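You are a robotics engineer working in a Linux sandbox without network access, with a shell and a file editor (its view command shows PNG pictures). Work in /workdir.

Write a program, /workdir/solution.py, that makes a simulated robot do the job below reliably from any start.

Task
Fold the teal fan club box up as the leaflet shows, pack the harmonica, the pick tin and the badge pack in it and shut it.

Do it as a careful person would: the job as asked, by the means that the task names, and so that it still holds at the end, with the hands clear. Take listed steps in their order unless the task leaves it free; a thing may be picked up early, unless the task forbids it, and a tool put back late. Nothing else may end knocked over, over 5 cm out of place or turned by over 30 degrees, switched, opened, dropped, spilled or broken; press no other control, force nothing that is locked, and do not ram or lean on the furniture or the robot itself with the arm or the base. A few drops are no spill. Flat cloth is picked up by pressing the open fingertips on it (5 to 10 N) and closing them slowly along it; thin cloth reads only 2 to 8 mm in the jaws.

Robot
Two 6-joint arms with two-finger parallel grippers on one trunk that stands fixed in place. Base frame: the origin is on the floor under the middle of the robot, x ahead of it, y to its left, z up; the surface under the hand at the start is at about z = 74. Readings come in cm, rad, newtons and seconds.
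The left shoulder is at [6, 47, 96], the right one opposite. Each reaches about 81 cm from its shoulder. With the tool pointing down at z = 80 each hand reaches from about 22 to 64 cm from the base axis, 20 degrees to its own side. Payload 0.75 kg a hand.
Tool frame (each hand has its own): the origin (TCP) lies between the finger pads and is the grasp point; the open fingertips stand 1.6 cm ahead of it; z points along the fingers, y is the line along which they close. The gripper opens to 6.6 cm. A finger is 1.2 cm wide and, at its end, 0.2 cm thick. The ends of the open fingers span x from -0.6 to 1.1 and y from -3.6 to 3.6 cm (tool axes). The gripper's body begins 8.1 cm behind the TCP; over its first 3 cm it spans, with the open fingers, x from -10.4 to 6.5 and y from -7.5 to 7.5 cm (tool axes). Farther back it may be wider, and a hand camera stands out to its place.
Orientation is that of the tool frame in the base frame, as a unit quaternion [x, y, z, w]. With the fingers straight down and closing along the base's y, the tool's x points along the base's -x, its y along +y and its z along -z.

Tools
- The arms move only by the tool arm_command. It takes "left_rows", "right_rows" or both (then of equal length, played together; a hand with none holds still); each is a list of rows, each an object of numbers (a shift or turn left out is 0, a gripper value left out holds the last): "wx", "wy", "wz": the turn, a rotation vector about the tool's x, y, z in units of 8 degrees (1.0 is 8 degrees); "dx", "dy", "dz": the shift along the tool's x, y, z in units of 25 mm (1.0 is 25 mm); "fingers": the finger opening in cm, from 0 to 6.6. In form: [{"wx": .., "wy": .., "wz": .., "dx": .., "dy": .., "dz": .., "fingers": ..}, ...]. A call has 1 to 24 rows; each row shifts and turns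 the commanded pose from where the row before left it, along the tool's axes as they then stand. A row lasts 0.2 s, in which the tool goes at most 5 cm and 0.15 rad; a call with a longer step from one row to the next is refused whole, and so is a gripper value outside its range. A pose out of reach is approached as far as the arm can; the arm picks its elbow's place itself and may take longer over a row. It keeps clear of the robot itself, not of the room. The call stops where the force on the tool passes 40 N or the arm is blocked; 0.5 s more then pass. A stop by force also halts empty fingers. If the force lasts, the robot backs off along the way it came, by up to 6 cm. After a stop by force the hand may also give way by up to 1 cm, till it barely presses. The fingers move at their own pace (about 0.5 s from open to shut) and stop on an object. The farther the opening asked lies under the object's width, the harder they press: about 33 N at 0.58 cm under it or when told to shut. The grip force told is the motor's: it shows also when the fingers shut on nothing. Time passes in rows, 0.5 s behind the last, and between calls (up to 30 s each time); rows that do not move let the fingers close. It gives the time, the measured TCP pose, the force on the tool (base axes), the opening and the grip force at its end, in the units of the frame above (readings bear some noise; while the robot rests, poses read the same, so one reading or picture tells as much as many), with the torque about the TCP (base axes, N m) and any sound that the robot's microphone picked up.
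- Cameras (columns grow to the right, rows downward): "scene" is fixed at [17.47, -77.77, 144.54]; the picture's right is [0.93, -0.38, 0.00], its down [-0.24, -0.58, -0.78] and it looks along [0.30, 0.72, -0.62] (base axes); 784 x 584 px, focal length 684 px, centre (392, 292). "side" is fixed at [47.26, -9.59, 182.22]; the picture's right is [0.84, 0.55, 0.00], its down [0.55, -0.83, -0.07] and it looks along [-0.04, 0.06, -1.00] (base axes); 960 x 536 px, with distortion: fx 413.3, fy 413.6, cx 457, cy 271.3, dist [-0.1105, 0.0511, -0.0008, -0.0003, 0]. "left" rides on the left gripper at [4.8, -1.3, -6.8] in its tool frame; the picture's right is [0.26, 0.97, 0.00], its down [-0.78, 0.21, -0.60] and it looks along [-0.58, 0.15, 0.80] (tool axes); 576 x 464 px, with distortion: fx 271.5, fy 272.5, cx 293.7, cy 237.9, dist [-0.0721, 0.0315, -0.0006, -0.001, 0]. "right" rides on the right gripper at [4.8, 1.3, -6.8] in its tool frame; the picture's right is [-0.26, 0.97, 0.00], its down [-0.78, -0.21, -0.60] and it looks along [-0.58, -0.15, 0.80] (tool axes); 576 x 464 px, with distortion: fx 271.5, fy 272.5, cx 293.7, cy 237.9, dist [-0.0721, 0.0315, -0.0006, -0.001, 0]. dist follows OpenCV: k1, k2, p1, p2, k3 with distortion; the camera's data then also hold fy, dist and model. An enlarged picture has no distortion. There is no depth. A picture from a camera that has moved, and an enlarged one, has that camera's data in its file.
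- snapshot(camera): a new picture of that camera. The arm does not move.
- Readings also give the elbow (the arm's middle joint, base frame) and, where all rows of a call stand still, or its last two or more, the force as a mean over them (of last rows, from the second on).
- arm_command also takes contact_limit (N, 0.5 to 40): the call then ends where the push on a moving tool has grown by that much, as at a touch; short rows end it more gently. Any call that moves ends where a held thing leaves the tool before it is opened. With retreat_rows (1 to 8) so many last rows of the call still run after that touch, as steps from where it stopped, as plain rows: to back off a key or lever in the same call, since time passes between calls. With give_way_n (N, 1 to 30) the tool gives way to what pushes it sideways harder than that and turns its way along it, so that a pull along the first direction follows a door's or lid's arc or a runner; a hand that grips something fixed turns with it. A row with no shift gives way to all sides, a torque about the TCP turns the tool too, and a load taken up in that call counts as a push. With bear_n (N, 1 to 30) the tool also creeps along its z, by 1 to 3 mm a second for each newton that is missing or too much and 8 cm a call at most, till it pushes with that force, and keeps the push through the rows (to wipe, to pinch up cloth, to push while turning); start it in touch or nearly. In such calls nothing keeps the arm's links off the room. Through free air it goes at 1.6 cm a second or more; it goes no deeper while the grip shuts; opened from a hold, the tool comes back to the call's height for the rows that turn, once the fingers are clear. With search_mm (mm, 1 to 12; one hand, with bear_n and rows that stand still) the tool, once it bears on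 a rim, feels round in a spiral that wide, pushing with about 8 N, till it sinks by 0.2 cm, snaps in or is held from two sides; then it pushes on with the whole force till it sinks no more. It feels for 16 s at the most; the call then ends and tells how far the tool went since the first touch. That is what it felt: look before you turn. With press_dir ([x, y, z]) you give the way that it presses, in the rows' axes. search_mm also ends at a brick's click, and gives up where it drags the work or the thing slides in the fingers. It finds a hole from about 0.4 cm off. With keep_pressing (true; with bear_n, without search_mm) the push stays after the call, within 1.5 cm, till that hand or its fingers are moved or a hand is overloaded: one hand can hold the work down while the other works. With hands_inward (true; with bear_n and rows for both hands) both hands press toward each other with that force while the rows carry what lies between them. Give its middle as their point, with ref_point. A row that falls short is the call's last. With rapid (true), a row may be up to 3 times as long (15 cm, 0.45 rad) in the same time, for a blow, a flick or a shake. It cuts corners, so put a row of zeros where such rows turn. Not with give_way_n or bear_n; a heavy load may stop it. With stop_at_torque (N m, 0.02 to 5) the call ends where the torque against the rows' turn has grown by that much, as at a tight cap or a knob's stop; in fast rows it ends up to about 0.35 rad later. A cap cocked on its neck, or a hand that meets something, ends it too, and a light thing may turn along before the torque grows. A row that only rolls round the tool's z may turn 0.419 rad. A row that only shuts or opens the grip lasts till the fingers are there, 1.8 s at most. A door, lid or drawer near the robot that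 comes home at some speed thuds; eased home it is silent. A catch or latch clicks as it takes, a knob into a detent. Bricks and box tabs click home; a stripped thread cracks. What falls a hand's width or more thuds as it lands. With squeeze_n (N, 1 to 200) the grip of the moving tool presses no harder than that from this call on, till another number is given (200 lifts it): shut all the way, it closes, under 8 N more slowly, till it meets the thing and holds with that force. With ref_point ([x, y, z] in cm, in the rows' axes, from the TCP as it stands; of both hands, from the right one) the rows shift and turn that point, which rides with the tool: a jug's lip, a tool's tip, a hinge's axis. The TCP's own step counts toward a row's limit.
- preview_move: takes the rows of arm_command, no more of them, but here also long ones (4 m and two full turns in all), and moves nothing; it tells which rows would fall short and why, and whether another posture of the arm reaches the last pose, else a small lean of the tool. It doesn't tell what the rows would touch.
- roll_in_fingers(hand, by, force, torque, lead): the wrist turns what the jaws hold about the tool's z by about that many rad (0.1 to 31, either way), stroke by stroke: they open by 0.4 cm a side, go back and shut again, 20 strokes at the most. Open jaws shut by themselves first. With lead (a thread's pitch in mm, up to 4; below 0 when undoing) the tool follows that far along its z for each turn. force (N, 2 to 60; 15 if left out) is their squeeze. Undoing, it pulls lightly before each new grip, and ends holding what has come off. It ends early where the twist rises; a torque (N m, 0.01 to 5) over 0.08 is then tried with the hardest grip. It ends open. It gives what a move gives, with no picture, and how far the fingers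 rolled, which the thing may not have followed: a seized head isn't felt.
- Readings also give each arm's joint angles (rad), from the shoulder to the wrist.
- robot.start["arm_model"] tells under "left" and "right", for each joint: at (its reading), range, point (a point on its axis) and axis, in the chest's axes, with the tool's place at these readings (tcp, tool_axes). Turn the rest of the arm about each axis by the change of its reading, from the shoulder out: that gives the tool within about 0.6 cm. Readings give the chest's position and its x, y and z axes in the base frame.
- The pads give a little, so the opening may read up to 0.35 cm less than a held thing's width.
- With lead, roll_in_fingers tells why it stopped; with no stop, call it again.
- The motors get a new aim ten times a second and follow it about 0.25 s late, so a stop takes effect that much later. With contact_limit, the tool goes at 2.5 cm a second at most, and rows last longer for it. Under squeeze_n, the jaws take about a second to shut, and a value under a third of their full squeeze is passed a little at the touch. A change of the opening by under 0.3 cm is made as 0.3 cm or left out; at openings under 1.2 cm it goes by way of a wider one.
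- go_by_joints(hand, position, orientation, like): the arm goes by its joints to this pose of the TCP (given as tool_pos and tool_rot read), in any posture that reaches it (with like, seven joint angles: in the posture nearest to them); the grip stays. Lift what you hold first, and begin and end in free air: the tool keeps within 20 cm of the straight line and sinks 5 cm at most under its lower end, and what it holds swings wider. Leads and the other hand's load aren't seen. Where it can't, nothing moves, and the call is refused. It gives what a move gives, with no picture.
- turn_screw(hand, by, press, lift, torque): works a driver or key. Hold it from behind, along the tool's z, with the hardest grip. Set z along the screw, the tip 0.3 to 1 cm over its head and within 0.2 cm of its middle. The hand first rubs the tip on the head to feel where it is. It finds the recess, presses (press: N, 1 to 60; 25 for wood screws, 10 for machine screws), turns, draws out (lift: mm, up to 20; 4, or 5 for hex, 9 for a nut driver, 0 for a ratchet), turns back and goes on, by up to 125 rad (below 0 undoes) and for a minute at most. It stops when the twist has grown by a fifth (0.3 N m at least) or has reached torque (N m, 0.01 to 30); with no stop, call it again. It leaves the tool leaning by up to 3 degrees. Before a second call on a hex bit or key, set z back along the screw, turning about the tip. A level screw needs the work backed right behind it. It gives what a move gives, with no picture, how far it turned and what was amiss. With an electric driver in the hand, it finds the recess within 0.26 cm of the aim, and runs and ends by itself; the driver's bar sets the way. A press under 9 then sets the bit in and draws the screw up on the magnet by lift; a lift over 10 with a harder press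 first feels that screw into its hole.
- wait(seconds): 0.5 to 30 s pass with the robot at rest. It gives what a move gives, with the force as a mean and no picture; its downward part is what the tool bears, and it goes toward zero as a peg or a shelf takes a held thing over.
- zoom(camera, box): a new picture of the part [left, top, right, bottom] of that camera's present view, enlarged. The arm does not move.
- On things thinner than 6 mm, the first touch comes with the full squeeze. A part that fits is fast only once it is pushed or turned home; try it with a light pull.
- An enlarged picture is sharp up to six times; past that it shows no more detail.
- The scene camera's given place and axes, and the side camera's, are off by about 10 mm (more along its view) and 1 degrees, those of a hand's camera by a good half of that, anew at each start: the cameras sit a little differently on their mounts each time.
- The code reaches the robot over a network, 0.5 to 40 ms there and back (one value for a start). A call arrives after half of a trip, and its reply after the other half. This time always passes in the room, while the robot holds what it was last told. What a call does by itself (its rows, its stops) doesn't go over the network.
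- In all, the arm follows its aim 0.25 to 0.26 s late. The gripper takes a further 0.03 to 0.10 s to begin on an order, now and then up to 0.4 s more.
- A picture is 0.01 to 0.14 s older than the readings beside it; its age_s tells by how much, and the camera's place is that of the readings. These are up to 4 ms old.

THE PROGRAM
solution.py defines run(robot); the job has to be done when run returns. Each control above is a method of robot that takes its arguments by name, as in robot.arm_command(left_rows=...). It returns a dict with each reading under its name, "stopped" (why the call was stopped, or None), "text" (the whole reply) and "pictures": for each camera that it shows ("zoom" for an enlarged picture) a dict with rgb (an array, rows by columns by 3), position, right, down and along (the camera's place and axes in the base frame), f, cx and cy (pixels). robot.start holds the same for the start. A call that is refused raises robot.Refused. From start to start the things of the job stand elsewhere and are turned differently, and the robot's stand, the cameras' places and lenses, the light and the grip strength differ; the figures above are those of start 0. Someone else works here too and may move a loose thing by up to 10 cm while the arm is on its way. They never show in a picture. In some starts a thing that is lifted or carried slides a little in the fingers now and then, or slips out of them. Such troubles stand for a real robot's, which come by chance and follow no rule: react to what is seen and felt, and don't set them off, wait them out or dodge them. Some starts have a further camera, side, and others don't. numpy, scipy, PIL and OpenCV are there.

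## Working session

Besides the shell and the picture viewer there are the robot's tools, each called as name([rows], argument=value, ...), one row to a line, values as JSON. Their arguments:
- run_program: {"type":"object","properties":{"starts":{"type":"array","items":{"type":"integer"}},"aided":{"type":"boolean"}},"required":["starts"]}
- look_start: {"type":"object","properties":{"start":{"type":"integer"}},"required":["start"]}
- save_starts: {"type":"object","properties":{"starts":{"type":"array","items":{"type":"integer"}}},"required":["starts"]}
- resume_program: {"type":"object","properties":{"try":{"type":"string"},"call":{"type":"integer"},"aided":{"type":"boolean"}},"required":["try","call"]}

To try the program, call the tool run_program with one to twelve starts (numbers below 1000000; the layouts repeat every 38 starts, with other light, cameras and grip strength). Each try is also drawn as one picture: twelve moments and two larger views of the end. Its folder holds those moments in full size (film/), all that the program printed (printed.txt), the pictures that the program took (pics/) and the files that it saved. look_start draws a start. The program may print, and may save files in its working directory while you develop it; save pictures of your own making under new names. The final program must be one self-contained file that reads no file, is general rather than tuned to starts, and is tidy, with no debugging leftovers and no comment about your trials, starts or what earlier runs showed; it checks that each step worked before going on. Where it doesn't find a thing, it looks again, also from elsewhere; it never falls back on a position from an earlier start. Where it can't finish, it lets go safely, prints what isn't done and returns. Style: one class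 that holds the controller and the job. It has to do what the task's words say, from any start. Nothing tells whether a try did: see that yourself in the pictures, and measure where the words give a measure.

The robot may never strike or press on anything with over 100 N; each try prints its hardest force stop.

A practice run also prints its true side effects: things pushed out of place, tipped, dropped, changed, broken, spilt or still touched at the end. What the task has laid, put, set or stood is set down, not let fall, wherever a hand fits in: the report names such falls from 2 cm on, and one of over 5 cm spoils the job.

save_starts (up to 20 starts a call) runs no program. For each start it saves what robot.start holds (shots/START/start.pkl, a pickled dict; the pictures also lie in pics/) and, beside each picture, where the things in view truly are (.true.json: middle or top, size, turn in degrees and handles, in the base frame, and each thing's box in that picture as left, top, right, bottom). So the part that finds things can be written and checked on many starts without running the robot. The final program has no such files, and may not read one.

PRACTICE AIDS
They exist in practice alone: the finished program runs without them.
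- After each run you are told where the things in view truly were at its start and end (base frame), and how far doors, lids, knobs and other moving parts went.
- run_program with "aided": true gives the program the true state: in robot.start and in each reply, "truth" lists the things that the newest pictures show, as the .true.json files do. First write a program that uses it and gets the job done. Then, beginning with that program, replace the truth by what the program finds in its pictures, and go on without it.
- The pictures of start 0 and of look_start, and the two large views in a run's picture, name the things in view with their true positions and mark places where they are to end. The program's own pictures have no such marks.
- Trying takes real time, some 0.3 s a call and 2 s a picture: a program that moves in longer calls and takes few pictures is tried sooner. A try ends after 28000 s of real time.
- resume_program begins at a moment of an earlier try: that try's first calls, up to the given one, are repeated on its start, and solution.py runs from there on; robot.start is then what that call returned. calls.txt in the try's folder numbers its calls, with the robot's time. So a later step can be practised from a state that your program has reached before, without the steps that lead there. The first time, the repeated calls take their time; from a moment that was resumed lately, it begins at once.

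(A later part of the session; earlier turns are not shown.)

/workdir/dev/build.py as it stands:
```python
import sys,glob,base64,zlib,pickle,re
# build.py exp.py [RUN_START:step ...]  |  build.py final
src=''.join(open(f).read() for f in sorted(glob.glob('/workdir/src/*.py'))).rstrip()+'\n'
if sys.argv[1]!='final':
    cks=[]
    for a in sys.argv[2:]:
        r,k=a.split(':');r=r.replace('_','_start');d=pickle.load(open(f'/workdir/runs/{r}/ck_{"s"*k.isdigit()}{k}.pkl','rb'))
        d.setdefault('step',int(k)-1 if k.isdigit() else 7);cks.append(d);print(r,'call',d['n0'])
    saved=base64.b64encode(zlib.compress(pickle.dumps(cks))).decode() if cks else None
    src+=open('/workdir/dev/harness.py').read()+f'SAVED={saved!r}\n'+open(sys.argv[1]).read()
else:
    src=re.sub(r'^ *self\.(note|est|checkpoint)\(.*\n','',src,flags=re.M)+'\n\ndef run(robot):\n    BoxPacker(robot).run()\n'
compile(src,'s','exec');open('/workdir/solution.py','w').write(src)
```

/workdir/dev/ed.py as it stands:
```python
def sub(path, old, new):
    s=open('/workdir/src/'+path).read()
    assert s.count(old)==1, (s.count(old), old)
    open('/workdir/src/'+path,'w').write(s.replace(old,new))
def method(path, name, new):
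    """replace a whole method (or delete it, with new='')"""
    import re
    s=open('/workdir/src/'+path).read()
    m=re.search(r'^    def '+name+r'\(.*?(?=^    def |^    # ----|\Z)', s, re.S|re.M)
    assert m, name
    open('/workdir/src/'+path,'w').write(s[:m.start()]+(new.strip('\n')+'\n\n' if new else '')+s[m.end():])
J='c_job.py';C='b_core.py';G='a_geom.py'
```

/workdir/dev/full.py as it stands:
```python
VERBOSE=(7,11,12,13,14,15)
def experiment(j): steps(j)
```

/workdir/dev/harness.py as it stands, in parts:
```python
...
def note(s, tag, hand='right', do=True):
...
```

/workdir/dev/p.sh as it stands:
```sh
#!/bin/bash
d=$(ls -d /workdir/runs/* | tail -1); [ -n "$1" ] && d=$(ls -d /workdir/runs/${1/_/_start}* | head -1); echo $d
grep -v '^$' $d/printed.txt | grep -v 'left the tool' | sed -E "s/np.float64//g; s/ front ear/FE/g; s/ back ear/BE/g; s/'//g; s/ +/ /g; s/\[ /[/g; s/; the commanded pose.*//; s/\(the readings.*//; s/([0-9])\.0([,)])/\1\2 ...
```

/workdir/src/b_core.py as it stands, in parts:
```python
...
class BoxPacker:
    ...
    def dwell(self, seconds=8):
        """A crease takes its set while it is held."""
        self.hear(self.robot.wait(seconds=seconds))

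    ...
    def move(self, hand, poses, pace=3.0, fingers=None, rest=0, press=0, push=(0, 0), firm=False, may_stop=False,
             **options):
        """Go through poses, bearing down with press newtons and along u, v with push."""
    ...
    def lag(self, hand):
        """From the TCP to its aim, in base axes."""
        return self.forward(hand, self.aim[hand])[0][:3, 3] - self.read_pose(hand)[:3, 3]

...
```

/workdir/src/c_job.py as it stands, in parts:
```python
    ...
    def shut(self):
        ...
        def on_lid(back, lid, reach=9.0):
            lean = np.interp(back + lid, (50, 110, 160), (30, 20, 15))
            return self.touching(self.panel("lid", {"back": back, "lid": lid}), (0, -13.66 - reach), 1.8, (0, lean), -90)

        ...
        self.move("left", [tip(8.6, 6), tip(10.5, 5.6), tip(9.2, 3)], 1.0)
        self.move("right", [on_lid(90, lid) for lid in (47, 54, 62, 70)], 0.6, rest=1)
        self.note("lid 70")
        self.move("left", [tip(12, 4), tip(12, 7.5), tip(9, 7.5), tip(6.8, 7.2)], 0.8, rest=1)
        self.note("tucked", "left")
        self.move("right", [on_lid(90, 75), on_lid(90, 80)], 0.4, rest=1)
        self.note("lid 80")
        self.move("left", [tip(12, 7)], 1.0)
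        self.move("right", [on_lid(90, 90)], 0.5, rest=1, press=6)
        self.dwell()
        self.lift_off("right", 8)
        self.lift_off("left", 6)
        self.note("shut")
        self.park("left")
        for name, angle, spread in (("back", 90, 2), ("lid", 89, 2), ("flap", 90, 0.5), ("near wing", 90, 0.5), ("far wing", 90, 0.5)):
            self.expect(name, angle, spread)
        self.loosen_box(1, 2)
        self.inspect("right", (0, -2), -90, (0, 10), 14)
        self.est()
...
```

resume_program(try="067_start2", call=709, aided=true)

```text
start 2: the program ran to its end; ended at 1460 s after 149 calls; force stops 4, the hardest at 47 N; side effects: none; picture: runs/068_start2/film.png
truly, at the start (base frame, cm): teal fan club box middle [39.8, -9.8, 74.1], turned 174.0 degrees; harmonica middle [49.1, 19.6, 75.8], turned 95.0 degrees; teal fan club box inside top [39.8, -9.9, 74.3], turned 174.0 degrees; pick tin middle [41.1, 18.8, 75.8], turned 95.0 degrees; badge pack middle [31.6, 18.0, 75.9], turned 95.0 degrees; teal fan club box right side middle [29.2, -8.7, 74.1], turned to -0.0 degrees (shut 90.0, open 0.0); teal fan club box right front ear middle [30.3, 2.5, 74.1], turned to -0.0 degrees (shut 90.0, open 0.0); teal fan club box right back ear middle [28.1, -19.8, 74.1], turned to 0.0 degrees (shut 90.0, open 0.0); picking board middle [39.6, 18.7, 74.4], turned 95.0 degrees; teal fan club box front wall middle [40.9, 1.3, 74.1], turned to -0.0 degrees (shut 90.0, open 0.0); teal fan club box back wall middle [38.7, -20.9, 74.1], turned to -0.0 degrees (shut 90.0, open 0.0); teal fan club box wall top middle [41.2, 4.2, 74.1], turned to -0.0 degrees (shut 90.0, open 0.0); teal fan club box inner wall middle [41.5, 7.0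, 74.1], turned to 0.0 degrees (shut 90.0, open 0.0); teal fan club box left side middle [50.4, -10.8, 74.1], turned to -0.0 degrees (shut 90.0, open 0.0); teal fan club box right lid wing middle [28.0, -30.9, 74.1], turned to 0.0 degrees (shut 90.0, open 0.0); teal fan club box left front ear middle [51.5, 0.4, 74.1], turned to -0.0 degrees (shut 90.0, open 0.0)
truly, at the end (base frame, cm): teal fan club box middle [34.6, -9.8, 74.1], turned 178.0 degrees; harmonica middle [34.0, -14.9, 75.2], turned 178.0 degrees; teal fan club box inside top [34.6, -10.0, 74.3], turned 178.0 degrees; pick tin middle [31.5, -8.1, 75.2], turned 91.0 degrees; badge pack middle [38.0, -8.3, 75.3], turned -92.0 degrees; teal fan club box right back ear middle [29.0, -18.0, 76.7], turned to 89.5 degrees (shut 90.0, open 0.0); teal fan club box back wall middle [34.3, -18.6, 76.7], turned to 87.6 degrees (shut 90.0, open 0.0); teal fan club box left back ear middle [39.7, -18.4, 76.7], turned to 89.5 degrees (shut 90.0, open 0.0); teal fan club box lid middle [34.6, -10.5, 78.8], turned to 94.7 degrees (shut 90.0, open 0.0); picking board middle [39.6, 18.7, 74.4], turned 95.0 degrees; teal fan club box right lid wing middle [26.9, -10.0, 76.9], turned to 88.5 degrees (shut 90.0, open 0.0); teal fan club box right side middle [26.5, -9.6, 76.7], turned to 89.7 degrees (shut 90.0, open 0.0); teal fan club box left lid wing middle [42.3, -10.6, 76.9], turned to 90.2 degrees (shut 90.0, open 0.0); teal fan club box left side middle [42.8, -10.1, 76.7], turned to 89.7 degrees (shut 90.0, open 0.0); teal fan club box wall top middle [34.9, -1.5, 79.2], turned to 87.4 degrees (shut 90.0, open 0.0); teal fan club box lid flap middle [34.9, -2.3, 76.4], turned to 85.0 degrees (shut 90.0, open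 0.0)
truly, parts that move: teal fan club box right side turns from 90 (shut) to 0 (open) degrees: -0 at the start, -0 to 141.4 on the way, 89.7 at the end; teal fan club box right front ear turns from 90 (shut) to 0 (open) degrees: -0 at the start, -14.2 to 136.8 on the way, 89.6 at the end; teal fan club box right back ear turns from 90 (shut) to 0 (open) degrees: 0 at the start, -14.1 to 139.1 on the way, 89.5 at the end; teal fan club box front wall turns from 90 (shut) to 0 (open) degrees: -0 at the start, -1.8 to 94.9 on the way, 89.4 at the end; teal fan club box back wall turns from 90 (shut) to 0 (open) degrees: -0 at the start, -0.7 to 90.5 on the way, 87.6 at the end; teal fan club box wall top turns from 90 (shut) to 0 (open) degrees: -0 at the start, -3.9 to 91.5 on the way, 87.4 at the end; teal fan club box inner wall turns from 90 (shut) to 0 (open) degrees: 0 at the start, 0 to 126.9 on the way, 91.8 at the end; teal fan club box left side turns from 90 (shut) to 0 (open) degrees: -0 at the start, -0 to 143.9 on the way, 89.7 at the end
```

```bash
cd /workdir; dev/p.sh | cut -c1-230
```

```text
/workdir/runs/068_start2
## 12 pack the harmonica
 harmonica at [49.22 19.54 73.84 95.56] 715 (34.4,-10.2,0,0) aim [15.01 29.86 9.3 ] is [15.01 29.89 9.09] F [-7 3 1.] w 6.59 0.1
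 harmonica at [49.24 19.59 74.08 96.28] 717 (34.4,-10.2,0,0) aim [14.01 29.7 5.8 ] is [14.01 29.61 5.74] F [2 -0 2.] w 6.59 0.1
 harmonica at [49.22 19.5 73.9 97 ] 719 (34.4,-10.2,0,0) aim [14.03 29.76 4 ] is [14.09 29.69 3.95] F [1 -1 2.] w 6.59 0.1
 felt 75.09 724 (34.4,-10.2,0,0) aim [14.01 29.67 0.4 ] is [14.13 29.44 1.05] F [-5 4 15.] w 4.03 2.4
 gripped 727 (34.4,-10.2,0,0) {harmonica: (48.7,19.5,75.9,97,0)} aim [14.01 29.67 1.49] is [13.81 29.6 1.21] F [4 -2 -1.] w 2.63 20.5
 over 736 (34.4,-10.2,0,0) {harmonica: (33.9,-14.4,82.4,180,32)} aim [-0.5 -4.71 7.83] is [-0.44 -4.66 7.73] F [0 -1 -4.] w 2.63 20.3
 down 738 (34.4,-10.2,0,0) {harmonica: (33.9,-14.4,75.8,180,32)} aim [-0.5 -4.71 1.18] is [-0.46 -4.75 1.13] F [-5 9 4.] w 2.63 20.3
 harmonica lies at [34.28 -15.07 73.74 179.58] 743 (34.3,-10,0,0) {harmonica: (33.9,-15.1,75.2,180,0)} aim [-1.93 1.4 14 ] is [-1.89 1.56 13.7 ] F [-5 10 -0.] w 6.59 0.1
== checkpoint s13 call 743 t 1306.7
## 13 pack the pick tin
 pick tin at [41.4 18.93 74.45 95.56] 747 (34.3,-10,0,0) aim [7.1 28.79 9.3 ] is [7.18 28.81 9.12] F [2 -1 2.] w 6.59 0.0
 pick tin at [41.41 18.86 74.52 95.56] 749 (34.3,-10,0,0) aim [6.42 28.9 5.8 ] is [6.68 28.91 5.73] F [2 -1 3.] w 6.59 0.0
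 pick tin at [41.44 18.88 74.71 95.56] 755 (34.3,-10,0,0) aim [6.42 28.83 4 ] is [6.66 28.83 4.17] F [-6 3 1.] w 6.59 0.1
 felt 75.07 760 (34.3,-10,0,0) aim [6.45 28.86 0.4 ] is [6.63 28.96 1.03] F [-2 2 14.] w 5.96 1.4
 gripped 763 (34.3,-10,0,0) aim [6.45 28.86 1.47] is [6.55 29.03 1.55] F [5 -3 0.] w 4.51 21.0
 over 772 (34.3,-10,0,0) {pick tin: (31.6,-8.3,81.8,89,5)} aim [-2.85 1.8 7.4 ] is [-2.83 1.78 7.34] F [-0 1 -3.] w 4.51 20.9
 down 774 (34.3,-10,0,0) {pick tin: (31.6,-8.4,75.4,89,5)} aim [-2.85 1.8 0.75] is [-2.78 1.65 1.06] F [2 -2 5.] w 4.51 21.0
 pick tin lies at [32.03 -8.37 74.42 89.85] 778 (34.3,-10,0,0) aim [-1.96 1.51 14 ] is [-2.34 1.38 13.85] F [3 -7 -1.] w 6.59 0.1
== checkpoint s14 call 778 t 1346.6
## 14 pack the badge pack
 badge pack at [32.02 18.03 74.84 276 ] 782 (34.3,-10,0,0) aim [-2.89 27.96 9.3 ] is [-3.03 28.06 8.92] F [-3 4 1.] w 6.59 0.1
 badge pack at [32.08 18.08 74.84 276 ] 784 (34.3,-10,0,0) aim [-2.95 27.96 5.8 ] is [-2.82 27.7 5.64] F [1 -1 2.] w 6.59 0.1
 badge pack at [32.03 18.01 74.84 275.28] 789 (34.3,-10,0,0) aim [-2.88 28.01 4 ] is [-2.8 27.91 4.06] F [0 -1 -3.] w 6.59 0.0
 felt 75.02 794 (34.3,-10,0,0) aim [-2.93 27.94 0.4 ] is [-2.9 27.93 0.97] F [-2 3 15.] w 6.29 0.0
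 gripped 797 (34.3,-10,0,0) aim [-2.93 27.94 1.42] is [-3.02 27.88 1.51] F [4 -6 0.] w 4.85 20.2
 over 805 (34.3,-10,0,0) {badge pack: (37.6,-8.3,82,-90,10)} aim [3.2 1.7 7.63] is [3.22 1.68 7.53] F [3 -6 -2.] w 4.85 20.1
 down 807 (34.3,-10,0,0) {badge pack: (37.5,-8.4,75.7,-90,10)} aim [3.2 1.7 0.98] is [3.16 1.64 1.27] F [-0 -0 6.] w 4.85 20.6
 badge pack lies at [38.28 -8.27 74.48 89.84] 811 (34.3,-10,0,0) {pick tin: (31.2,-8.4,75.2,93,0),badge pack: (37.6,-8.4,75.3,-90,0)} aim [-2.02 1.45 14 ] is [-2.16 1.48 13.68] F [1 -1 -4.] w 6.59 0.1
== checkpoint s15 call 811 t 1386.6
## 15 shut the lid
 lid seen 815 (34.3,-10,0,0) aim [0.06 -20.61 22.98] is [0.17 -20.64 22.91] F [-5 -3 -3.] w 6.59 0.0
 est [34.9 -9.9 -0.2] {top: (93,1),inner: (88,2)}
 ridge 824 (34.3,-10,0,0) aim [-0 8.3 5.3] is [-0.24 8.39 5.23] F [-5 7 19.] w 0.0 20.9
 lid 40 832 (34.4,-10,0,0) {back: 90.5,lid: 40.2,nearBE: 90.0} aim [-0 -3.19 12.16] is [0.02 -3.37 12.09] F [-4 -3 2.] w 6.59 0.0
 lid 70 835 (34.4,-9.9,-1,0) {lid: 69.3} aim [-0 -0.27 8.26] is [0.07 -0.42 8.27] F [-4 -5 2.] w 6.59 0.0
 tucked 837 (34.5,-9.9,-2,0) {flap: 94.7,badge pack: (37.9,-8.4,75.3,-91,0)} aim [0 6.8 7.2] is [0.13 7.84 6.02] F [-4 10 -4.] w 0.0 21.3
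 lid 80 839 (34.6,-9.9,-2,0) {back: 86.5,lid: 82.7,flap: 99.2,pick tin: (31.5,-8.2,75.2,91,0)} aim [-0 0.17 6.75] is [0.35 -0.05 6.89] F [-3 -5 4.] w 6.59 0.1
 shut 847 (34.6,-9.8,-2,0) {lid: 94.7,flap: 85.0} aim [0.18 0.2 12.93] is [0.19 0.06 12.88] F [-1 -0 -4.] w 6.59 0.1
 est [35.3 -10.2 -1.7] {top: (93,1),inner: (88,2),back: (93,1),lid: (89,2),flap: (90,2),nearBE: (84,1),farBE: (82,1)}
== checkpoint s16 call 851 t 1450.8
 end 858 (34.6,-9.8,-2,0) {farBE: 89.5} aim [-4.8 -21.98 24.38] is [-4.81 -22 24.36] F [-1 -1 -2.] w 6.59 0.0
FINAL {front: 89,top: 87,inner: 92,back: 88,lid: 95,flap: 85,near: 90,nearFE: 90,nearBE: 90,near wing: 88,far: 90,farFE: 90,farBE: 90,far wing: 90}
```

View /workdir/runs/068_start2/film.png

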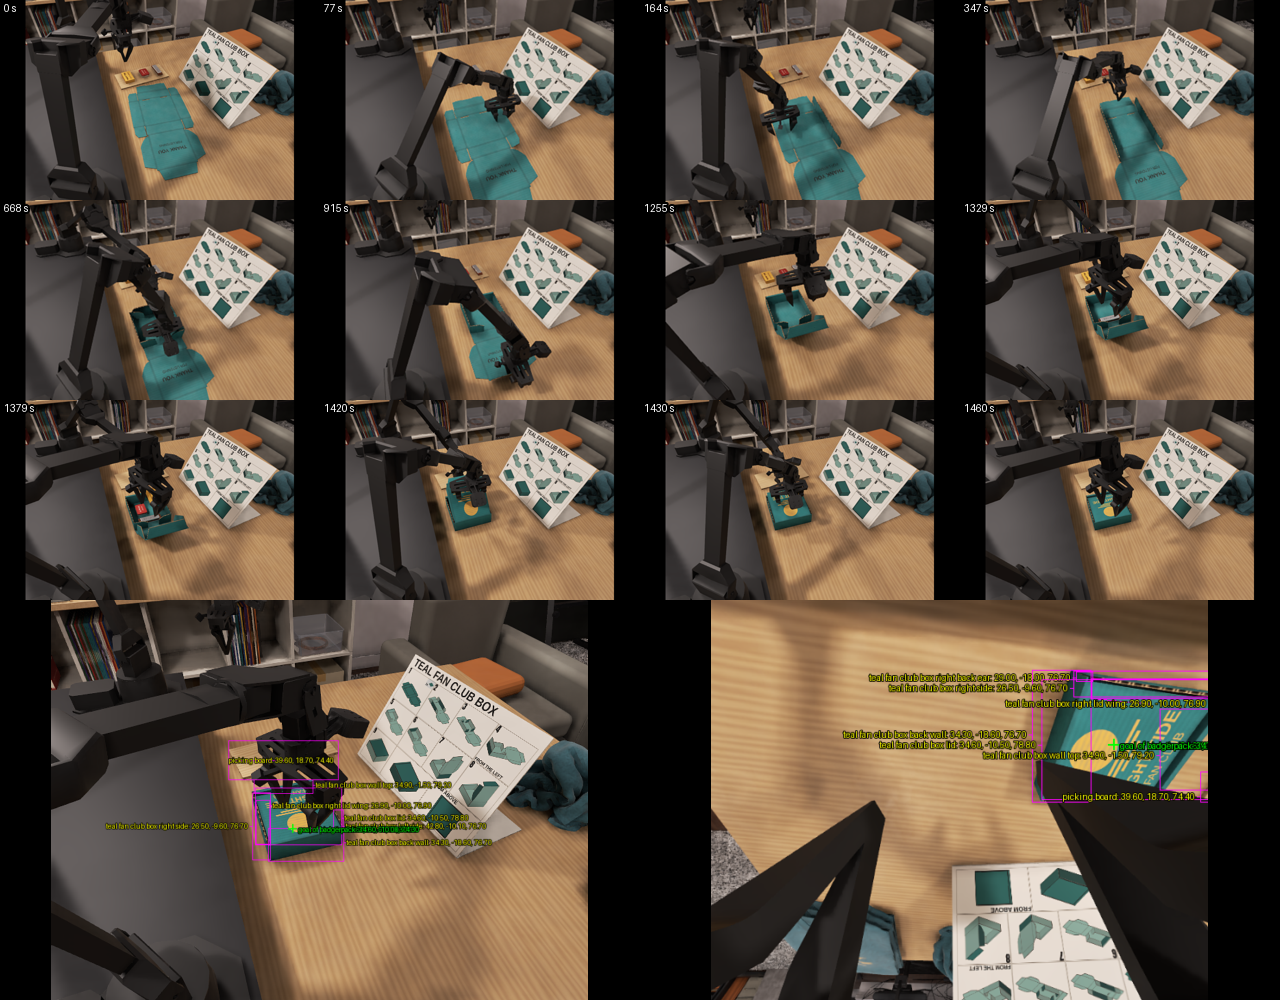

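```bash
cd /workdir && cat > /tmp/e3.py <<'EOF'
exec(open('/workdir/dev/ed.py').read())
sub(J,'''        self.move("right", [on_lid(90, 90)], 0.5, rest=1, press=6)
        self.dwell()
''','''        for press in (0, 4, 8):
            self.move("right", [on_lid(90, 90)], 0.5, rest=1, press=press, push=(0, 2))
            self.note(f"press {press}")
            if self.lag("right")[2] > -0.15:
                break
        self.dwell()
''')
EOF
python3 /tmp/e3.py; python3 dev/build.py dev/full.py; cat dev/sum.sh
```

```text
#!/bin/bash
# sum.sh [from run number]: one line per try, with hitches
n=${1:-$(ls /workdir/runs | tail -1 | cut -c1-3)}
for d in /workdir/runs/*; do k=$(basename $d | cut -c1-3); [ $((10#$k)) -ge $((10#$n)) ] || continue
echo "#### $(basename $d) $(grep '^== checkpoint' $d/printed.txt | tail -1 | cut -c14-) calls $(wc -l < $d/calls.txt)"; grep -E '^[a-z][a-z ]*: |^FINAL|Error|^Not done|thud' $d/printed.txt | sed -E "s/ front ear/FE/g; s/ back ear/BE/g; s/'//g" | cut -c1-200; done; date
```

run_program(starts=[0,1,3,4,6,9,10,13,16,17,18,19], aided=true)

```text
start 0: the program ran to its end; ended at 1516 s after 916 calls; force stops 4, the hardest at 46 N; side effects: none; picture: runs/069_start0/film.png
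truly, at the start (base frame, cm): teal fan club box middle [45.3, -9.6, 74.2], turned -168.0 degrees; harmonica middle [32.6, 18.8, 75.8], turned -66.0 degrees; teal fan club box inside top [45.4, -9.8, 74.3], turned -168.0 degrees; pick tin middle [39.9, 22.1, 75.8], turned -66.0 degrees; badge pack middle [48.6, 26.0, 75.9], turned -66.0 degrees; teal fan club box right side middle [34.9, -11.8, 74.2], turned to -0.0 degrees (shut 90.0, open 0.0); teal fan club box right front ear middle [32.6, -0.8, 74.2], turned to -0.0 degrees (shut 90.0, open 0.0); teal fan club box front wall middle [43.1, 1.3, 74.2], turned to -0.0 degrees (shut 90.0, open 0.0); teal fan club box right back ear middle [37.2, -22.7, 74.2], turned to -0.0 degrees (shut 90.0, open 0.0); teal fan club box wall top middle [42.5, 4.1, 74.2], turned to -0.0 degrees (shut 90.0, open 0.0); teal fan club box inner wall middle [41.9, 6.8, 74.2], turned to 0.0 degrees (shut 90.0, open 0.0); teal fan club box back wall middle [47.6, -20.6, 74.2], turned to -0.1 degrees (shut 90.0, open 0.0); teal fan club box left side middle [55.8, -7.4, 74.2], turned to -0.0 degrees (shut 90.0, open 0.0); teal fan club box left front ear middle [53.5, 3.6, 74.2], turned to -0.0 degrees (shut 90.0, open 0.0); picking board middle [41.3, 22.7, 74.4], turned -66.0 degrees; teal fan club box right lid wing middle [40.4, -33.3, 74.1], turned to 0.0 degrees (shut 90.0, open 0.0)
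truly, at the end (base frame, cm): teal fan club box middle [35.7, -10.1, 74.1], turned 178.0 degrees; harmonica middle [34.8, -15.3, 75.2], turned 178.0 degrees; teal fan club box inside top [35.7, -10.3, 74.3], turned 178.0 degrees; pick tin middle [32.4, -8.5, 75.2], turned -90.0 degrees; badge pack middle [38.9, -8.7, 75.3], turned -93.0 degrees; teal fan club box right back ear middle [30.0, -18.2, 76.7], turned to 89.5 degrees (shut 90.0, open 0.0); teal fan club box back wall middle [35.4, -18.8, 76.7], turned to 88.5 degrees (shut 90.0, open 0.0); picking board middle [41.3, 22.7, 74.4], turned -66.0 degrees; teal fan club box left back ear middle [40.7, -18.7, 76.7], turned to 89.5 degrees (shut 90.0, open 0.0); teal fan club box lid middle [35.7, -10.7, 78.8], turned to 93.6 degrees (shut 90.0, open 0.0); teal fan club box right lid wing middle [28.0, -10.1, 76.9], turned to 90.5 degrees (shut 90.0, open 0.0); teal fan club box right side middle [27.6, -9.8, 76.7], turned to 89.5 degrees (shut 90.0, open 0.0); teal fan club box left lid wing middle [43.4, -10.8, 76.9], turned to 90.4 degrees (shut 90.0, open 0.0); teal fan club box left side middle [43.9, -10.4, 76.7], turned to 89.5 degrees (shut 90.0, open 0.0); teal fan club box wall top middle [36.1, -1.8, 79.2], turned to 90.2 degrees (shut 90.0, open 0.0); teal fan club box lid flap middle [36.1, -2.5, 76.5], turned to 86.3 degrees (shut 90.0, open 0.0)
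truly, parts that move: teal fan club box right side turns from 90 (shut) to 0 (open) degrees: -0 at the start, -0 to 144.6 on the way, 89.5 at the end; teal fan club box right front ear turns from 90 (shut) to 0 (open) degrees: -0 at the start, -23.6 to 137.3 on the way, 89.6 at the end; teal fan club box front wall turns from 90 (shut) to 0 (open) degrees: -0 at the start, -0.6 to 94.6 on the way, 89.4 at the end; teal fan club box right back ear turns from 90 (shut) to 0 (open) degrees: -0 at the start, -23.5 to 138.6 on the way, 89.5 at the end; teal fan club box wall top turns from 90 (shut) to 0 (open) degrees: -0 at the start, -2.2 to 95 on the way, 90.2 at the end; teal fan club box inner wall turns from 90 (shut) to 0 (open) degrees: 0 at the start, -0.1 to 125.9 on the way, 89 at the end; teal fan club box back wall turns from 90 (shut) to 0 (open) degrees: -0.1 at the start, -1.4 to 90.5 on the way, 88.5 at the end; teal fan club box left side turns from 90 (shut) to 0 (open) degrees: -0 at the start, -0 to 143.1 on the way, 89.5 at the end

start 1: the program ran to its end; ended at 1534 s after 930 calls; force stops 3, the hardest at 47 N; side effects: none; picture: runs/069_start1/film.png
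truly, at the start (base frame, cm): teal fan club box middle [48.3, -11.3, 74.1], turned -178.0 degrees; harmonica middle [40.1, 33.4, 75.8], turned -152.0 degrees; teal fan club box inside top [48.3, -11.5, 74.3], turned -178.0 degrees; pick tin middle [43.8, 26.3, 75.8], turned -152.0 degrees; badge pack middle [48.2, 17.9, 75.9], turned -152.0 degrees; picking board middle [44.5, 25.0, 74.4], turned -152.0 degrees; teal fan club box inner wall middle [47.7, 5.5, 74.1], turned to 0.0 degrees (shut 90.0, open 0.0); teal fan club box right side middle [37.6, -11.7, 74.1], turned to -0.0 degrees (shut 90.0, open 0.0); teal fan club box right front ear middle [37.2, -0.4, 74.1], turned to -0.0 degrees (shut 90.0, open 0.0); teal fan club box wall top middle [47.8, 2.7, 74.1], turned to -0.0 degrees (shut 90.0, open 0.0); teal fan club box right back ear middle [38.0, -22.8, 74.1], turned to 0.0 degrees (shut 90.0, open 0.0); teal fan club box front wall middle [47.9, -0.1, 74.1], turned to -0.0 degrees (shut 90.0, open 0.0); teal fan club box left front ear middle [58.5, 0.3, 74.1], turned to -0.0 degrees (shut 90.0, open 0.0); teal fan club box back wall middle [48.7, -22.5, 74.1], turned to -0.0 degrees (shut 90.0, open 0.0); teal fan club box right lid wing middle [39.4, -33.8, 74.1], turned to 0.0 degrees (shut 90.0, open 0.0); teal fan club box left side middle [58.9, -10.9, 74.1], turned to -0.0 degrees (shut 90.0, open 0.0)
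truly, at the end (base frame, cm): teal fan club box middle [35.4, -10.2, 74.1], turned 177.0 degrees; harmonica middle [34.1, -15.3, 75.2], turned -2.0 degrees; teal fan club box inside top [35.4, -10.4, 74.3], turned 177.0 degrees; pick tin middle [32.4, -8.4, 75.2], turned 88.0 degrees; badge pack middle [38.9, -8.6, 75.3], turned 87.0 degrees; teal fan club box right back ear middle [29.6, -18.2, 76.7], turned to 89.5 degrees (shut 90.0, open 0.0); teal fan club box back wall middle [34.9, -18.9, 76.7], turned to 88.4 degrees (shut 90.0, open 0.0); teal fan club box left back ear middle [40.3, -18.8, 76.7], turned to 89.5 degrees (shut 90.0, open 0.0); picking board middle [44.5, 25.0, 74.4], turned -152.0 degrees; teal fan club box lid middle [35.4, -10.8, 78.9], turned to 93.7 degrees (shut 90.0, open 0.0); teal fan club box right lid wing middle [27.7, -10.2, 76.9], turned to 88.7 degrees (shut 90.0, open 0.0); teal fan club box right side middle [27.3, -9.8, 76.7], turned to 89.5 degrees (shut 90.0, open 0.0); teal fan club box left lid wing middle [43.1, -11.0, 76.9], turned to 88.5 degrees (shut 90.0, open 0.0); teal fan club box left side middle [43.6, -10.6, 76.7], turned to 89.5 degrees (shut 90.0, open 0.0); teal fan club box wall top middle [35.9, -1.9, 79.2], turned to 89.0 degrees (shut 90.0, open 0.0); teal fan club box lid flap middle [35.8, -2.7, 76.5], turned to 86.2 degrees (shut 90.0, open 0.0)
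truly, parts that move: teal fan club box inner wall turns from 90 (shut) to 0 (open) degrees: 0 at the start, -0.1 to 123.1 on the way, 90.2 at the end; teal fan club box right side turns from 90 (shut) to 0 (open) degrees: -0 at the start, -0 to 143.5 on the way, 89.5 at the end; teal fan club box right front ear turns from 90 (shut) to 0 (open) degrees: -0 at the start, -20.5 to 135.1 on the way, 89.6 at the end; teal fan club box wall top turns from 90 (shut) to 0 (open) degrees: -0 at the start, -1.5 to 95.1 on the way, 89 at the end; teal fan club box right back ear turns from 90 (shut) to 0 (open) degrees: 0 at the start, -20.5 to 137.5 on the way, 89.5 at the end; teal fan club box front wall turns from 90 (shut) to 0 (open) degrees: -0 at the start, -2.6 to 94.4 on the way, 89.4 at the end; teal fan club box left front ear turns from 90 (shut) to 0 (open) degrees: -0 at the start, -17.1 to 142.2 on the way, 89.6 at the end; teal fan club box back wall turns from 90 (shut) to 0 (open) degrees: -0 at the start, -1.1 to 90.5 on the way, 88.4 at the end

start 3: the program ran to its end; ended at 1805 s after 1091 calls; force stops 10, the hardest at 44 N; side effects: w box front is still touched; w box lid is still touched; picture: runs/069_start3/film.png
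truly, at the start (base frame, cm): teal fan club box middle [46.5, -24.8, 74.1], turned -156.0 degrees; harmonica middle [38.6, 9.6, 75.8], turned -75.0 degrees; teal fan club box inside top [46.5, -25.0, 74.3], turned -156.0 degrees; pick tin middle [46.3, 11.6, 75.8], turned -75.0 degrees; badge pack middle [55.5, 14.0, 75.9], turned -75.0 degrees; teal fan club box right front ear middle [32.2, -18.8, 74.1], turned to -0.0 degrees (shut 90.0, open 0.0); teal fan club box inner wall middle [39.6, -9.4, 74.1], turned to 0.0 degrees (shut 90.0, open 0.0); teal fan club box wall top middle [40.8, -12.0, 74.1], turned to -0.0 degrees (shut 90.0, open 0.0); teal fan club box front wall middle [41.9, -14.6, 74.1], turned to -0.0 degrees (shut 90.0, open 0.0); picking board middle [47.8, 12.0, 74.4], turned -75.0 degrees; teal fan club box right side middle [36.7, -29.1, 74.1], turned to -0.0 degrees (shut 90.0, open 0.0); teal fan club box left front ear middle [51.6, -10.2, 74.1], turned to -0.0 degrees (shut 90.0, open 0.0); teal fan club box left side middle [56.2, -20.5, 74.1], turned to -0.0 degrees (shut 90.0, open 0.0); teal fan club box right back ear middle [41.2, -39.3, 74.1], turned to 0.0 degrees (shut 90.0, open 0.0); teal fan club box back wall middle [51.0, -35.0, 74.1], turned to -0.0 degrees (shut 90.0, open 0.0); teal fan club box left back ear middle [60.7, -30.7, 74.1], turned to 0.0 degrees (shut 90.0, open 0.0)
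truly, at the end (base frame, cm): teal fan club box middle [36.1, -8.6, 74.1], turned 178.0 degrees; harmonica middle [34.9, -14.0, 75.2], turned -1.0 degrees; teal fan club box inside top [36.1, -8.7, 74.3], turned 178.0 degrees; pick tin middle [32.4, -5.7, 75.2], turned -87.0 degrees; badge pack middle [39.3, -5.4, 75.3], turned -89.0 degrees; teal fan club box front wall middle [36.4, 0.1, 76.7], turned to 89.5 degrees (shut 90.0, open 0.0); teal fan club box wall top middle [36.4, -0.2, 79.2], turned to 82.5 degrees (shut 90.0, open 0.0); teal fan club box lid middle [36.0, -11.7, 85.2], turned to 41.1 degrees (shut 90.0, open 0.0); teal fan club box inner wall middle [36.4, -0.6, 76.8], turned to 96.6 degrees (shut 90.0, open 0.0); teal fan club box left lid wing middle [43.7, -10.3, 84.2], turned to 93.1 degrees (shut 90.0, open 0.0); teal fan club box lid flap middle [36.2, -4.3, 90.9], turned to 59.9 degrees (shut 90.0, open 0.0); teal fan club box right lid wing middle [27.8, -9.9, 84.3], turned to 72.8 degrees (shut 90.0, open 0.0); teal fan club box back wall middle [35.8, -17.2, 76.7], turned to 90.7 degrees (shut 90.0, open 0.0); teal fan club box right back ear middle [30.4, -16.5, 76.7], turned to 94.3 degrees (shut 90.0, open 0.0); teal fan club box left back ear middle [41.2, -16.9, 76.7], turned to 94.2 degrees (shut 90.0, open 0.0); teal fan club box left side middle [44.3, -8.8, 76.7], turned to 89.0 degrees (shut 90.0, open 0.0)
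truly, parts that move: teal fan club box right front ear turns from 90 (shut) to 0 (open) degrees: -0 at the start, -7.6 to 141.4 on the way, 89.6 at the end; teal fan club box inner wall turns from 90 (shut) to 0 (open) degrees: 0 at the start, 0 to 125.1 on the way, 96.6 at the end; teal fan club box wall top turns from 90 (shut) to 0 (open) degrees: -0 at the start, -2.3 to 95 on the way, 82.5 at the end; teal fan club box front wall turns from 90 (shut) to 0 (open) degrees: -0 at the start, -2 to 98.2 on the way, 89.5 at the end; teal fan club box right side turns from 90 (shut) to 0 (open) degrees: -0 at the start, -0 to 138.3 on the way, 88.9 at the end; teal fan club box left front ear turns from 90 (shut) to 0 (open) degrees: -0 at the start, -13.5 to 141 on the way, 89.6 at the end; teal fan club box left side turns from 90 (shut) to 0 (open) degrees: -0 at the start, -0 to 141.1 on the way, 89 at the end; teal fan club box right back ear turns from 90 (shut) to 0 (open) degrees: 0 at the start, -7.6 to 140.8 on the way, 94.3 at the end

start 4: the program ran to its end; ended at 1874 s after 1135 calls; force stops 8, the hardest at 50 N; side effects: w box front is still touched; w box lid is still touched; picture: runs/069_start4/film.png
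truly, at the start (base frame, cm): teal fan club box middle [49.1, -17.7, 74.1], turned -178.0 degrees; harmonica middle [44.0, 15.0, 75.8], turned -41.0 degrees; teal fan club box inside top [49.1, -17.8, 74.3], turned -178.0 degrees; pick tin middle [49.3, 21.0, 75.8], turned -41.0 degrees; badge pack middle [55.6, 28.1, 75.9], turned -41.0 degrees; picking board middle [50.3, 22.1, 74.4], turned -41.0 degrees; teal fan club box right side middle [38.5, -18.1, 74.1], turned to -0.0 degrees (shut 90.0, open 0.0); teal fan club box right front ear middle [38.0, -6.8, 74.1], turned to -0.0 degrees (shut 90.0, open 0.0); teal fan club box right back ear middle [38.9, -29.2, 74.1], turned to 0.0 degrees (shut 90.0, open 0.0); teal fan club box front wall middle [48.7, -6.5, 74.1], turned to -0.0 degrees (shut 90.0, open 0.0); teal fan club box wall top middle [48.6, -3.7, 74.1], turned to -0.0 degrees (shut 90.0, open 0.0); teal fan club box inner wall middle [48.5, -0.9, 74.1], turned to 0.0 degrees (shut 90.0, open 0.0); teal fan club box back wall middle [49.6, -28.8, 74.1], turned to -0.0 degrees (shut 90.0, open 0.0); teal fan club box left side middle [59.8, -17.2, 74.1], turned to -0.0 degrees (shut 90.0, open 0.0); teal fan club box left front ear middle [59.3, -6.0, 74.1], turned to -0.0 degrees (shut 90.0, open 0.0); teal fan club box right lid wing middle [40.4, -40.2, 74.1], turned to 0.0 degrees (shut 90.0, open 0.0)
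truly, at the end (base frame, cm): teal fan club box middle [36.8, -8.4, 74.1], turned -180.0 degrees; harmonica middle [35.8, -12.7, 75.2], turned -179.0 degrees; teal fan club box inside top [36.8, -8.6, 74.3], turned -180.0 degrees; pick tin middle [32.2, -5.7, 75.2], turned 90.0 degrees; badge pack middle [39.5, -5.8, 75.3], turned -87.0 degrees; teal fan club box wall top middle [36.7, -0.1, 79.2], turned to 83.9 degrees (shut 90.0, open 0.0); teal fan club box front wall middle [36.7, 0.2, 76.7], turned to 90.2 degrees (shut 90.0, open 0.0); teal fan club box lid middle [36.8, -11.6, 85.3], turned to 41.0 degrees (shut 90.0, open 0.0); teal fan club box inner wall middle [36.7, -0.5, 76.7], turned to 95.2 degrees (shut 90.0, open 0.0); teal fan club box left lid wing middle [44.4, -9.9, 84.2], turned to 92.3 degrees (shut 90.0, open 0.0); teal fan club box lid flap middle [36.7, -4.2, 90.9], turned to 59.8 degrees (shut 90.0, open 0.0); teal fan club box right lid wing middle [28.5, -10.0, 84.3], turned to 72.4 degrees (shut 90.0, open 0.0); teal fan club box back wall middle [36.8, -17.1, 76.7], turned to 90.7 degrees (shut 90.0, open 0.0); teal fan club box left back ear middle [42.2, -16.5, 76.7], turned to 94.1 degrees (shut 90.0, open 0.0); teal fan club box right back ear middle [31.4, -16.6, 76.7], turned to 93.9 degrees (shut 90.0, open 0.0); teal fan club box left side middle [45.0, -8.4, 76.7], turned to 89.1 degrees (shut 90.0, open 0.0)
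truly, parts that move: teal fan club box right side turns from 90 (shut) to 0 (open) degrees: -0 at the start, -0 to 142.7 on the way, 89.6 at the end; teal fan club box right front ear turns from 90 (shut) to 0 (open) degrees: -0 at the start, -18.2 to 141.5 on the way, 89.6 at the end; teal fan club box right back ear turns from 90 (shut) to 0 (open) degrees: 0 at the start, -18.1 to 141 on the way, 93.9 at the end; teal fan club box front wall turns from 90 (shut) to 0 (open) degrees: -0 at the start, -1.1 to 96 on the way, 90.2 at the end; teal fan club box wall top turns from 90 (shut) to 0 (open) degrees: -0 at the start, -0.5 to 95 on the way, 83.9 at the end; teal fan club box inner wall turns from 90 (shut) to 0 (open) degrees: 0 at the start, -0.1 to 125.1 on the way, 95.2 at the end; teal fan club box back wall turns from 90 (shut) to 0 (open) degrees: -0 at the start, -1.3 to 90.7 on the way, 90.7 at the end; teal fan club box left side turns from 90 (shut) to 0 (open) degrees: -0 at the start, -0 to 145 on the way, 89.1 at the end

start 6: the program ran to its end; ended at 1473 s after 875 calls; force stops 3, the hardest at 46 N; side effects: none; picture: runs/069_start6/film.png
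truly, at the start (base frame, cm): teal fan club box middle [43.2, -16.3, 74.2], turned 153.0 degrees; harmonica middle [55.7, 34.0, 75.8], turned -175.0 degrees; teal fan club box inside top [43.1, -16.4, 74.3], turned 153.0 degrees; pick tin middle [56.5, 26.0, 75.8], turned -175.0 degrees; badge pack middle [57.4, 16.6, 75.9], turned -175.0 degrees; teal fan club box right side middle [33.7, -11.4, 74.2], turned to -0.0 degrees (shut 90.0, open 0.0); teal fan club box right front ear middle [38.9, -1.4, 74.2], turned to -0.0 degrees (shut 90.0, open 0.0); teal fan club box right back ear middle [28.6, -21.2, 74.2], turned to -0.0 degrees (shut 90.0, open 0.0); teal fan club box front wall middle [48.3, -6.4, 74.2], turned to -0.0 degrees (shut 90.0, open 0.0); teal fan club box wall top middle [49.7, -3.8, 74.2], turned to -0.0 degrees (shut 90.0, open 0.0); teal fan club box back wall middle [38.0, -26.2, 74.2], turned to -0.1 degrees (shut 90.0, open 0.0); teal fan club box inner wall middle [50.9, -1.4, 74.2], turned to 0.0 degrees (shut 90.0, open 0.0); teal fan club box left side middle [52.6, -21.2, 74.2], turned to -0.0 degrees (shut 90.0, open 0.0); teal fan club box left front ear middle [57.8, -11.2, 74.2], turned to -0.0 degrees (shut 90.0, open 0.0); teal fan club box right lid wing middle [24.4, -31.5, 74.1], turned to 0.0 degrees (shut 90.0, open 0.0); teal fan club box left back ear middle [47.5, -31.1, 74.2], turned to -0.0 degrees (shut 90.0, open 0.0)
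truly, at the end (base frame, cm): teal fan club box middle [35.8, -9.5, 74.1], turned 178.0 degrees; harmonica middle [35.5, -14.5, 75.2], turned 176.0 degrees; teal fan club box inside top [35.8, -9.7, 74.3], turned 178.0 degrees; pick tin middle [32.7, -7.6, 75.2], turned 90.0 degrees; badge pack middle [39.1, -8.3, 75.3], turned 88.0 degrees; teal fan club box right back ear middle [30.2, -17.7, 76.7], turned to 89.5 degrees (shut 90.0, open 0.0); teal fan club box back wall middle [35.6, -18.2, 76.7], turned to 89.1 degrees (shut 90.0, open 0.0); teal fan club box left back ear middle [41.0, -18.0, 76.7], turned to 89.5 degrees (shut 90.0, open 0.0); teal fan club box lid middle [35.8, -10.1, 79.2], turned to 90.5 degrees (shut 90.0, open 0.0); teal fan club box right lid wing middle [28.0, -9.5, 77.3], turned to 87.8 degrees (shut 90.0, open 0.0); teal fan club box right side middle [27.6, -9.3, 76.7], turned to 89.2 degrees (shut 90.0, open 0.0); teal fan club box left lid wing middle [43.4, -9.9, 77.3], turned to 92.5 degrees (shut 90.0, open 0.0); teal fan club box left side middle [44.0, -9.7, 76.7], turned to 89.2 degrees (shut 90.0, open 0.0); picking board middle [56.5, 24.6, 74.4], turned -175.0 degrees; teal fan club box wall top middle [36.0, -1.1, 79.2], turned to 88.7 degrees (shut 90.0, open 0.0); teal fan club box lid flap middle [36.0, -1.9, 77.2], turned to 89.4 degrees (shut 90.0, open 0.0)
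truly, parts that move: teal fan club box right side turns from 90 (shut) to 0 (open) degrees: -0 at the start, -0 to 141.8 on the way, 89.2 at the end; teal fan club box right front ear turns from 90 (shut) to 0 (open) degrees: -0 at the start, -15.1 to 136 on the way, 89.6 at the end; teal fan club box right back ear turns from 90 (shut) to 0 (open) degrees: -0 at the start, -15 to 137.7 on the way, 89.5 at the end; teal fan club box front wall turns from 90 (shut) to 0 (open) degrees: -0 at the start, -1.1 to 97 on the way, 89.4 at the end; teal fan club box wall top turns from 90 (shut) to 0 (open) degrees: -0 at the start, -0.1 to 95.1 on the way, 88.7 at the end; teal fan club box back wall turns from 90 (shut) to 0 (open) degrees: -0.1 at the start, -0.7 to 90.5 on the way, 89.1 at the end; teal fan club box inner wall turns from 90 (shut) to 0 (open) degrees: 0 at the start, -0.1 to 121.1 on the way, 90.4 at the end; teal fan club box left side turns from 90 (shut) to 0 (open) degrees: -0 at the start, -0 to 143.8 on the way, 89.2 at the end

start 9: the program ran to its end; ended at 1615 s after 976 calls; force stops 6, the hardest at 51 N; side effects: none; picture: runs/069_start9/film.png
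truly, at the start (base frame, cm): teal fan club box middle [41.8, -7.4, 74.2], turned 179.0 degrees; harmonica middle [47.4, 23.5, 75.8], turned 39.0 degrees; teal fan club box inside top [41.7, -7.6, 74.3], turned 179.0 degrees; pick tin middle [42.3, 29.7, 75.8], turned 39.0 degrees; badge pack middle [36.3, 37.0, 75.9], turned 39.0 degrees; teal fan club box right side middle [31.1, -7.1, 74.2], turned to -0.0 degrees (shut 90.0, open 0.0); teal fan club box right front ear middle [31.4, 4.1, 74.2], turned to -0.0 degrees (shut 90.0, open 0.0); teal fan club box right back ear middle [30.8, -18.2, 74.2], turned to -0.0 degrees (shut 90.0, open 0.0); teal fan club box front wall middle [42.0, 3.8, 74.2], turned to -0.0 degrees (shut 90.0, open 0.0); teal fan club box back wall middle [41.5, -18.6, 74.2], turned to -0.1 degrees (shut 90.0, open 0.0); teal fan club box wall top middle [42.1, 6.6, 74.2], turned to -0.0 degrees (shut 90.0, open 0.0); teal fan club box inner wall middle [42.2, 9.4, 74.2], turned to 0.0 degrees (shut 90.0, open 0.0); teal fan club box left side middle [52.4, -7.7, 74.2], turned to -0.0 degrees (shut 90.0, open 0.0); teal fan club box left front ear middle [52.7, 3.6, 74.2], turned to -0.0 degrees (shut 90.0, open 0.0); teal fan club box left back ear middle [52.1, -18.8, 74.2], turned to -0.0 degrees (shut 90.0, open 0.0); teal fan club box right lid wing middle [31.5, -29.3, 74.1], turned to 0.0 degrees (shut 90.0, open 0.0)
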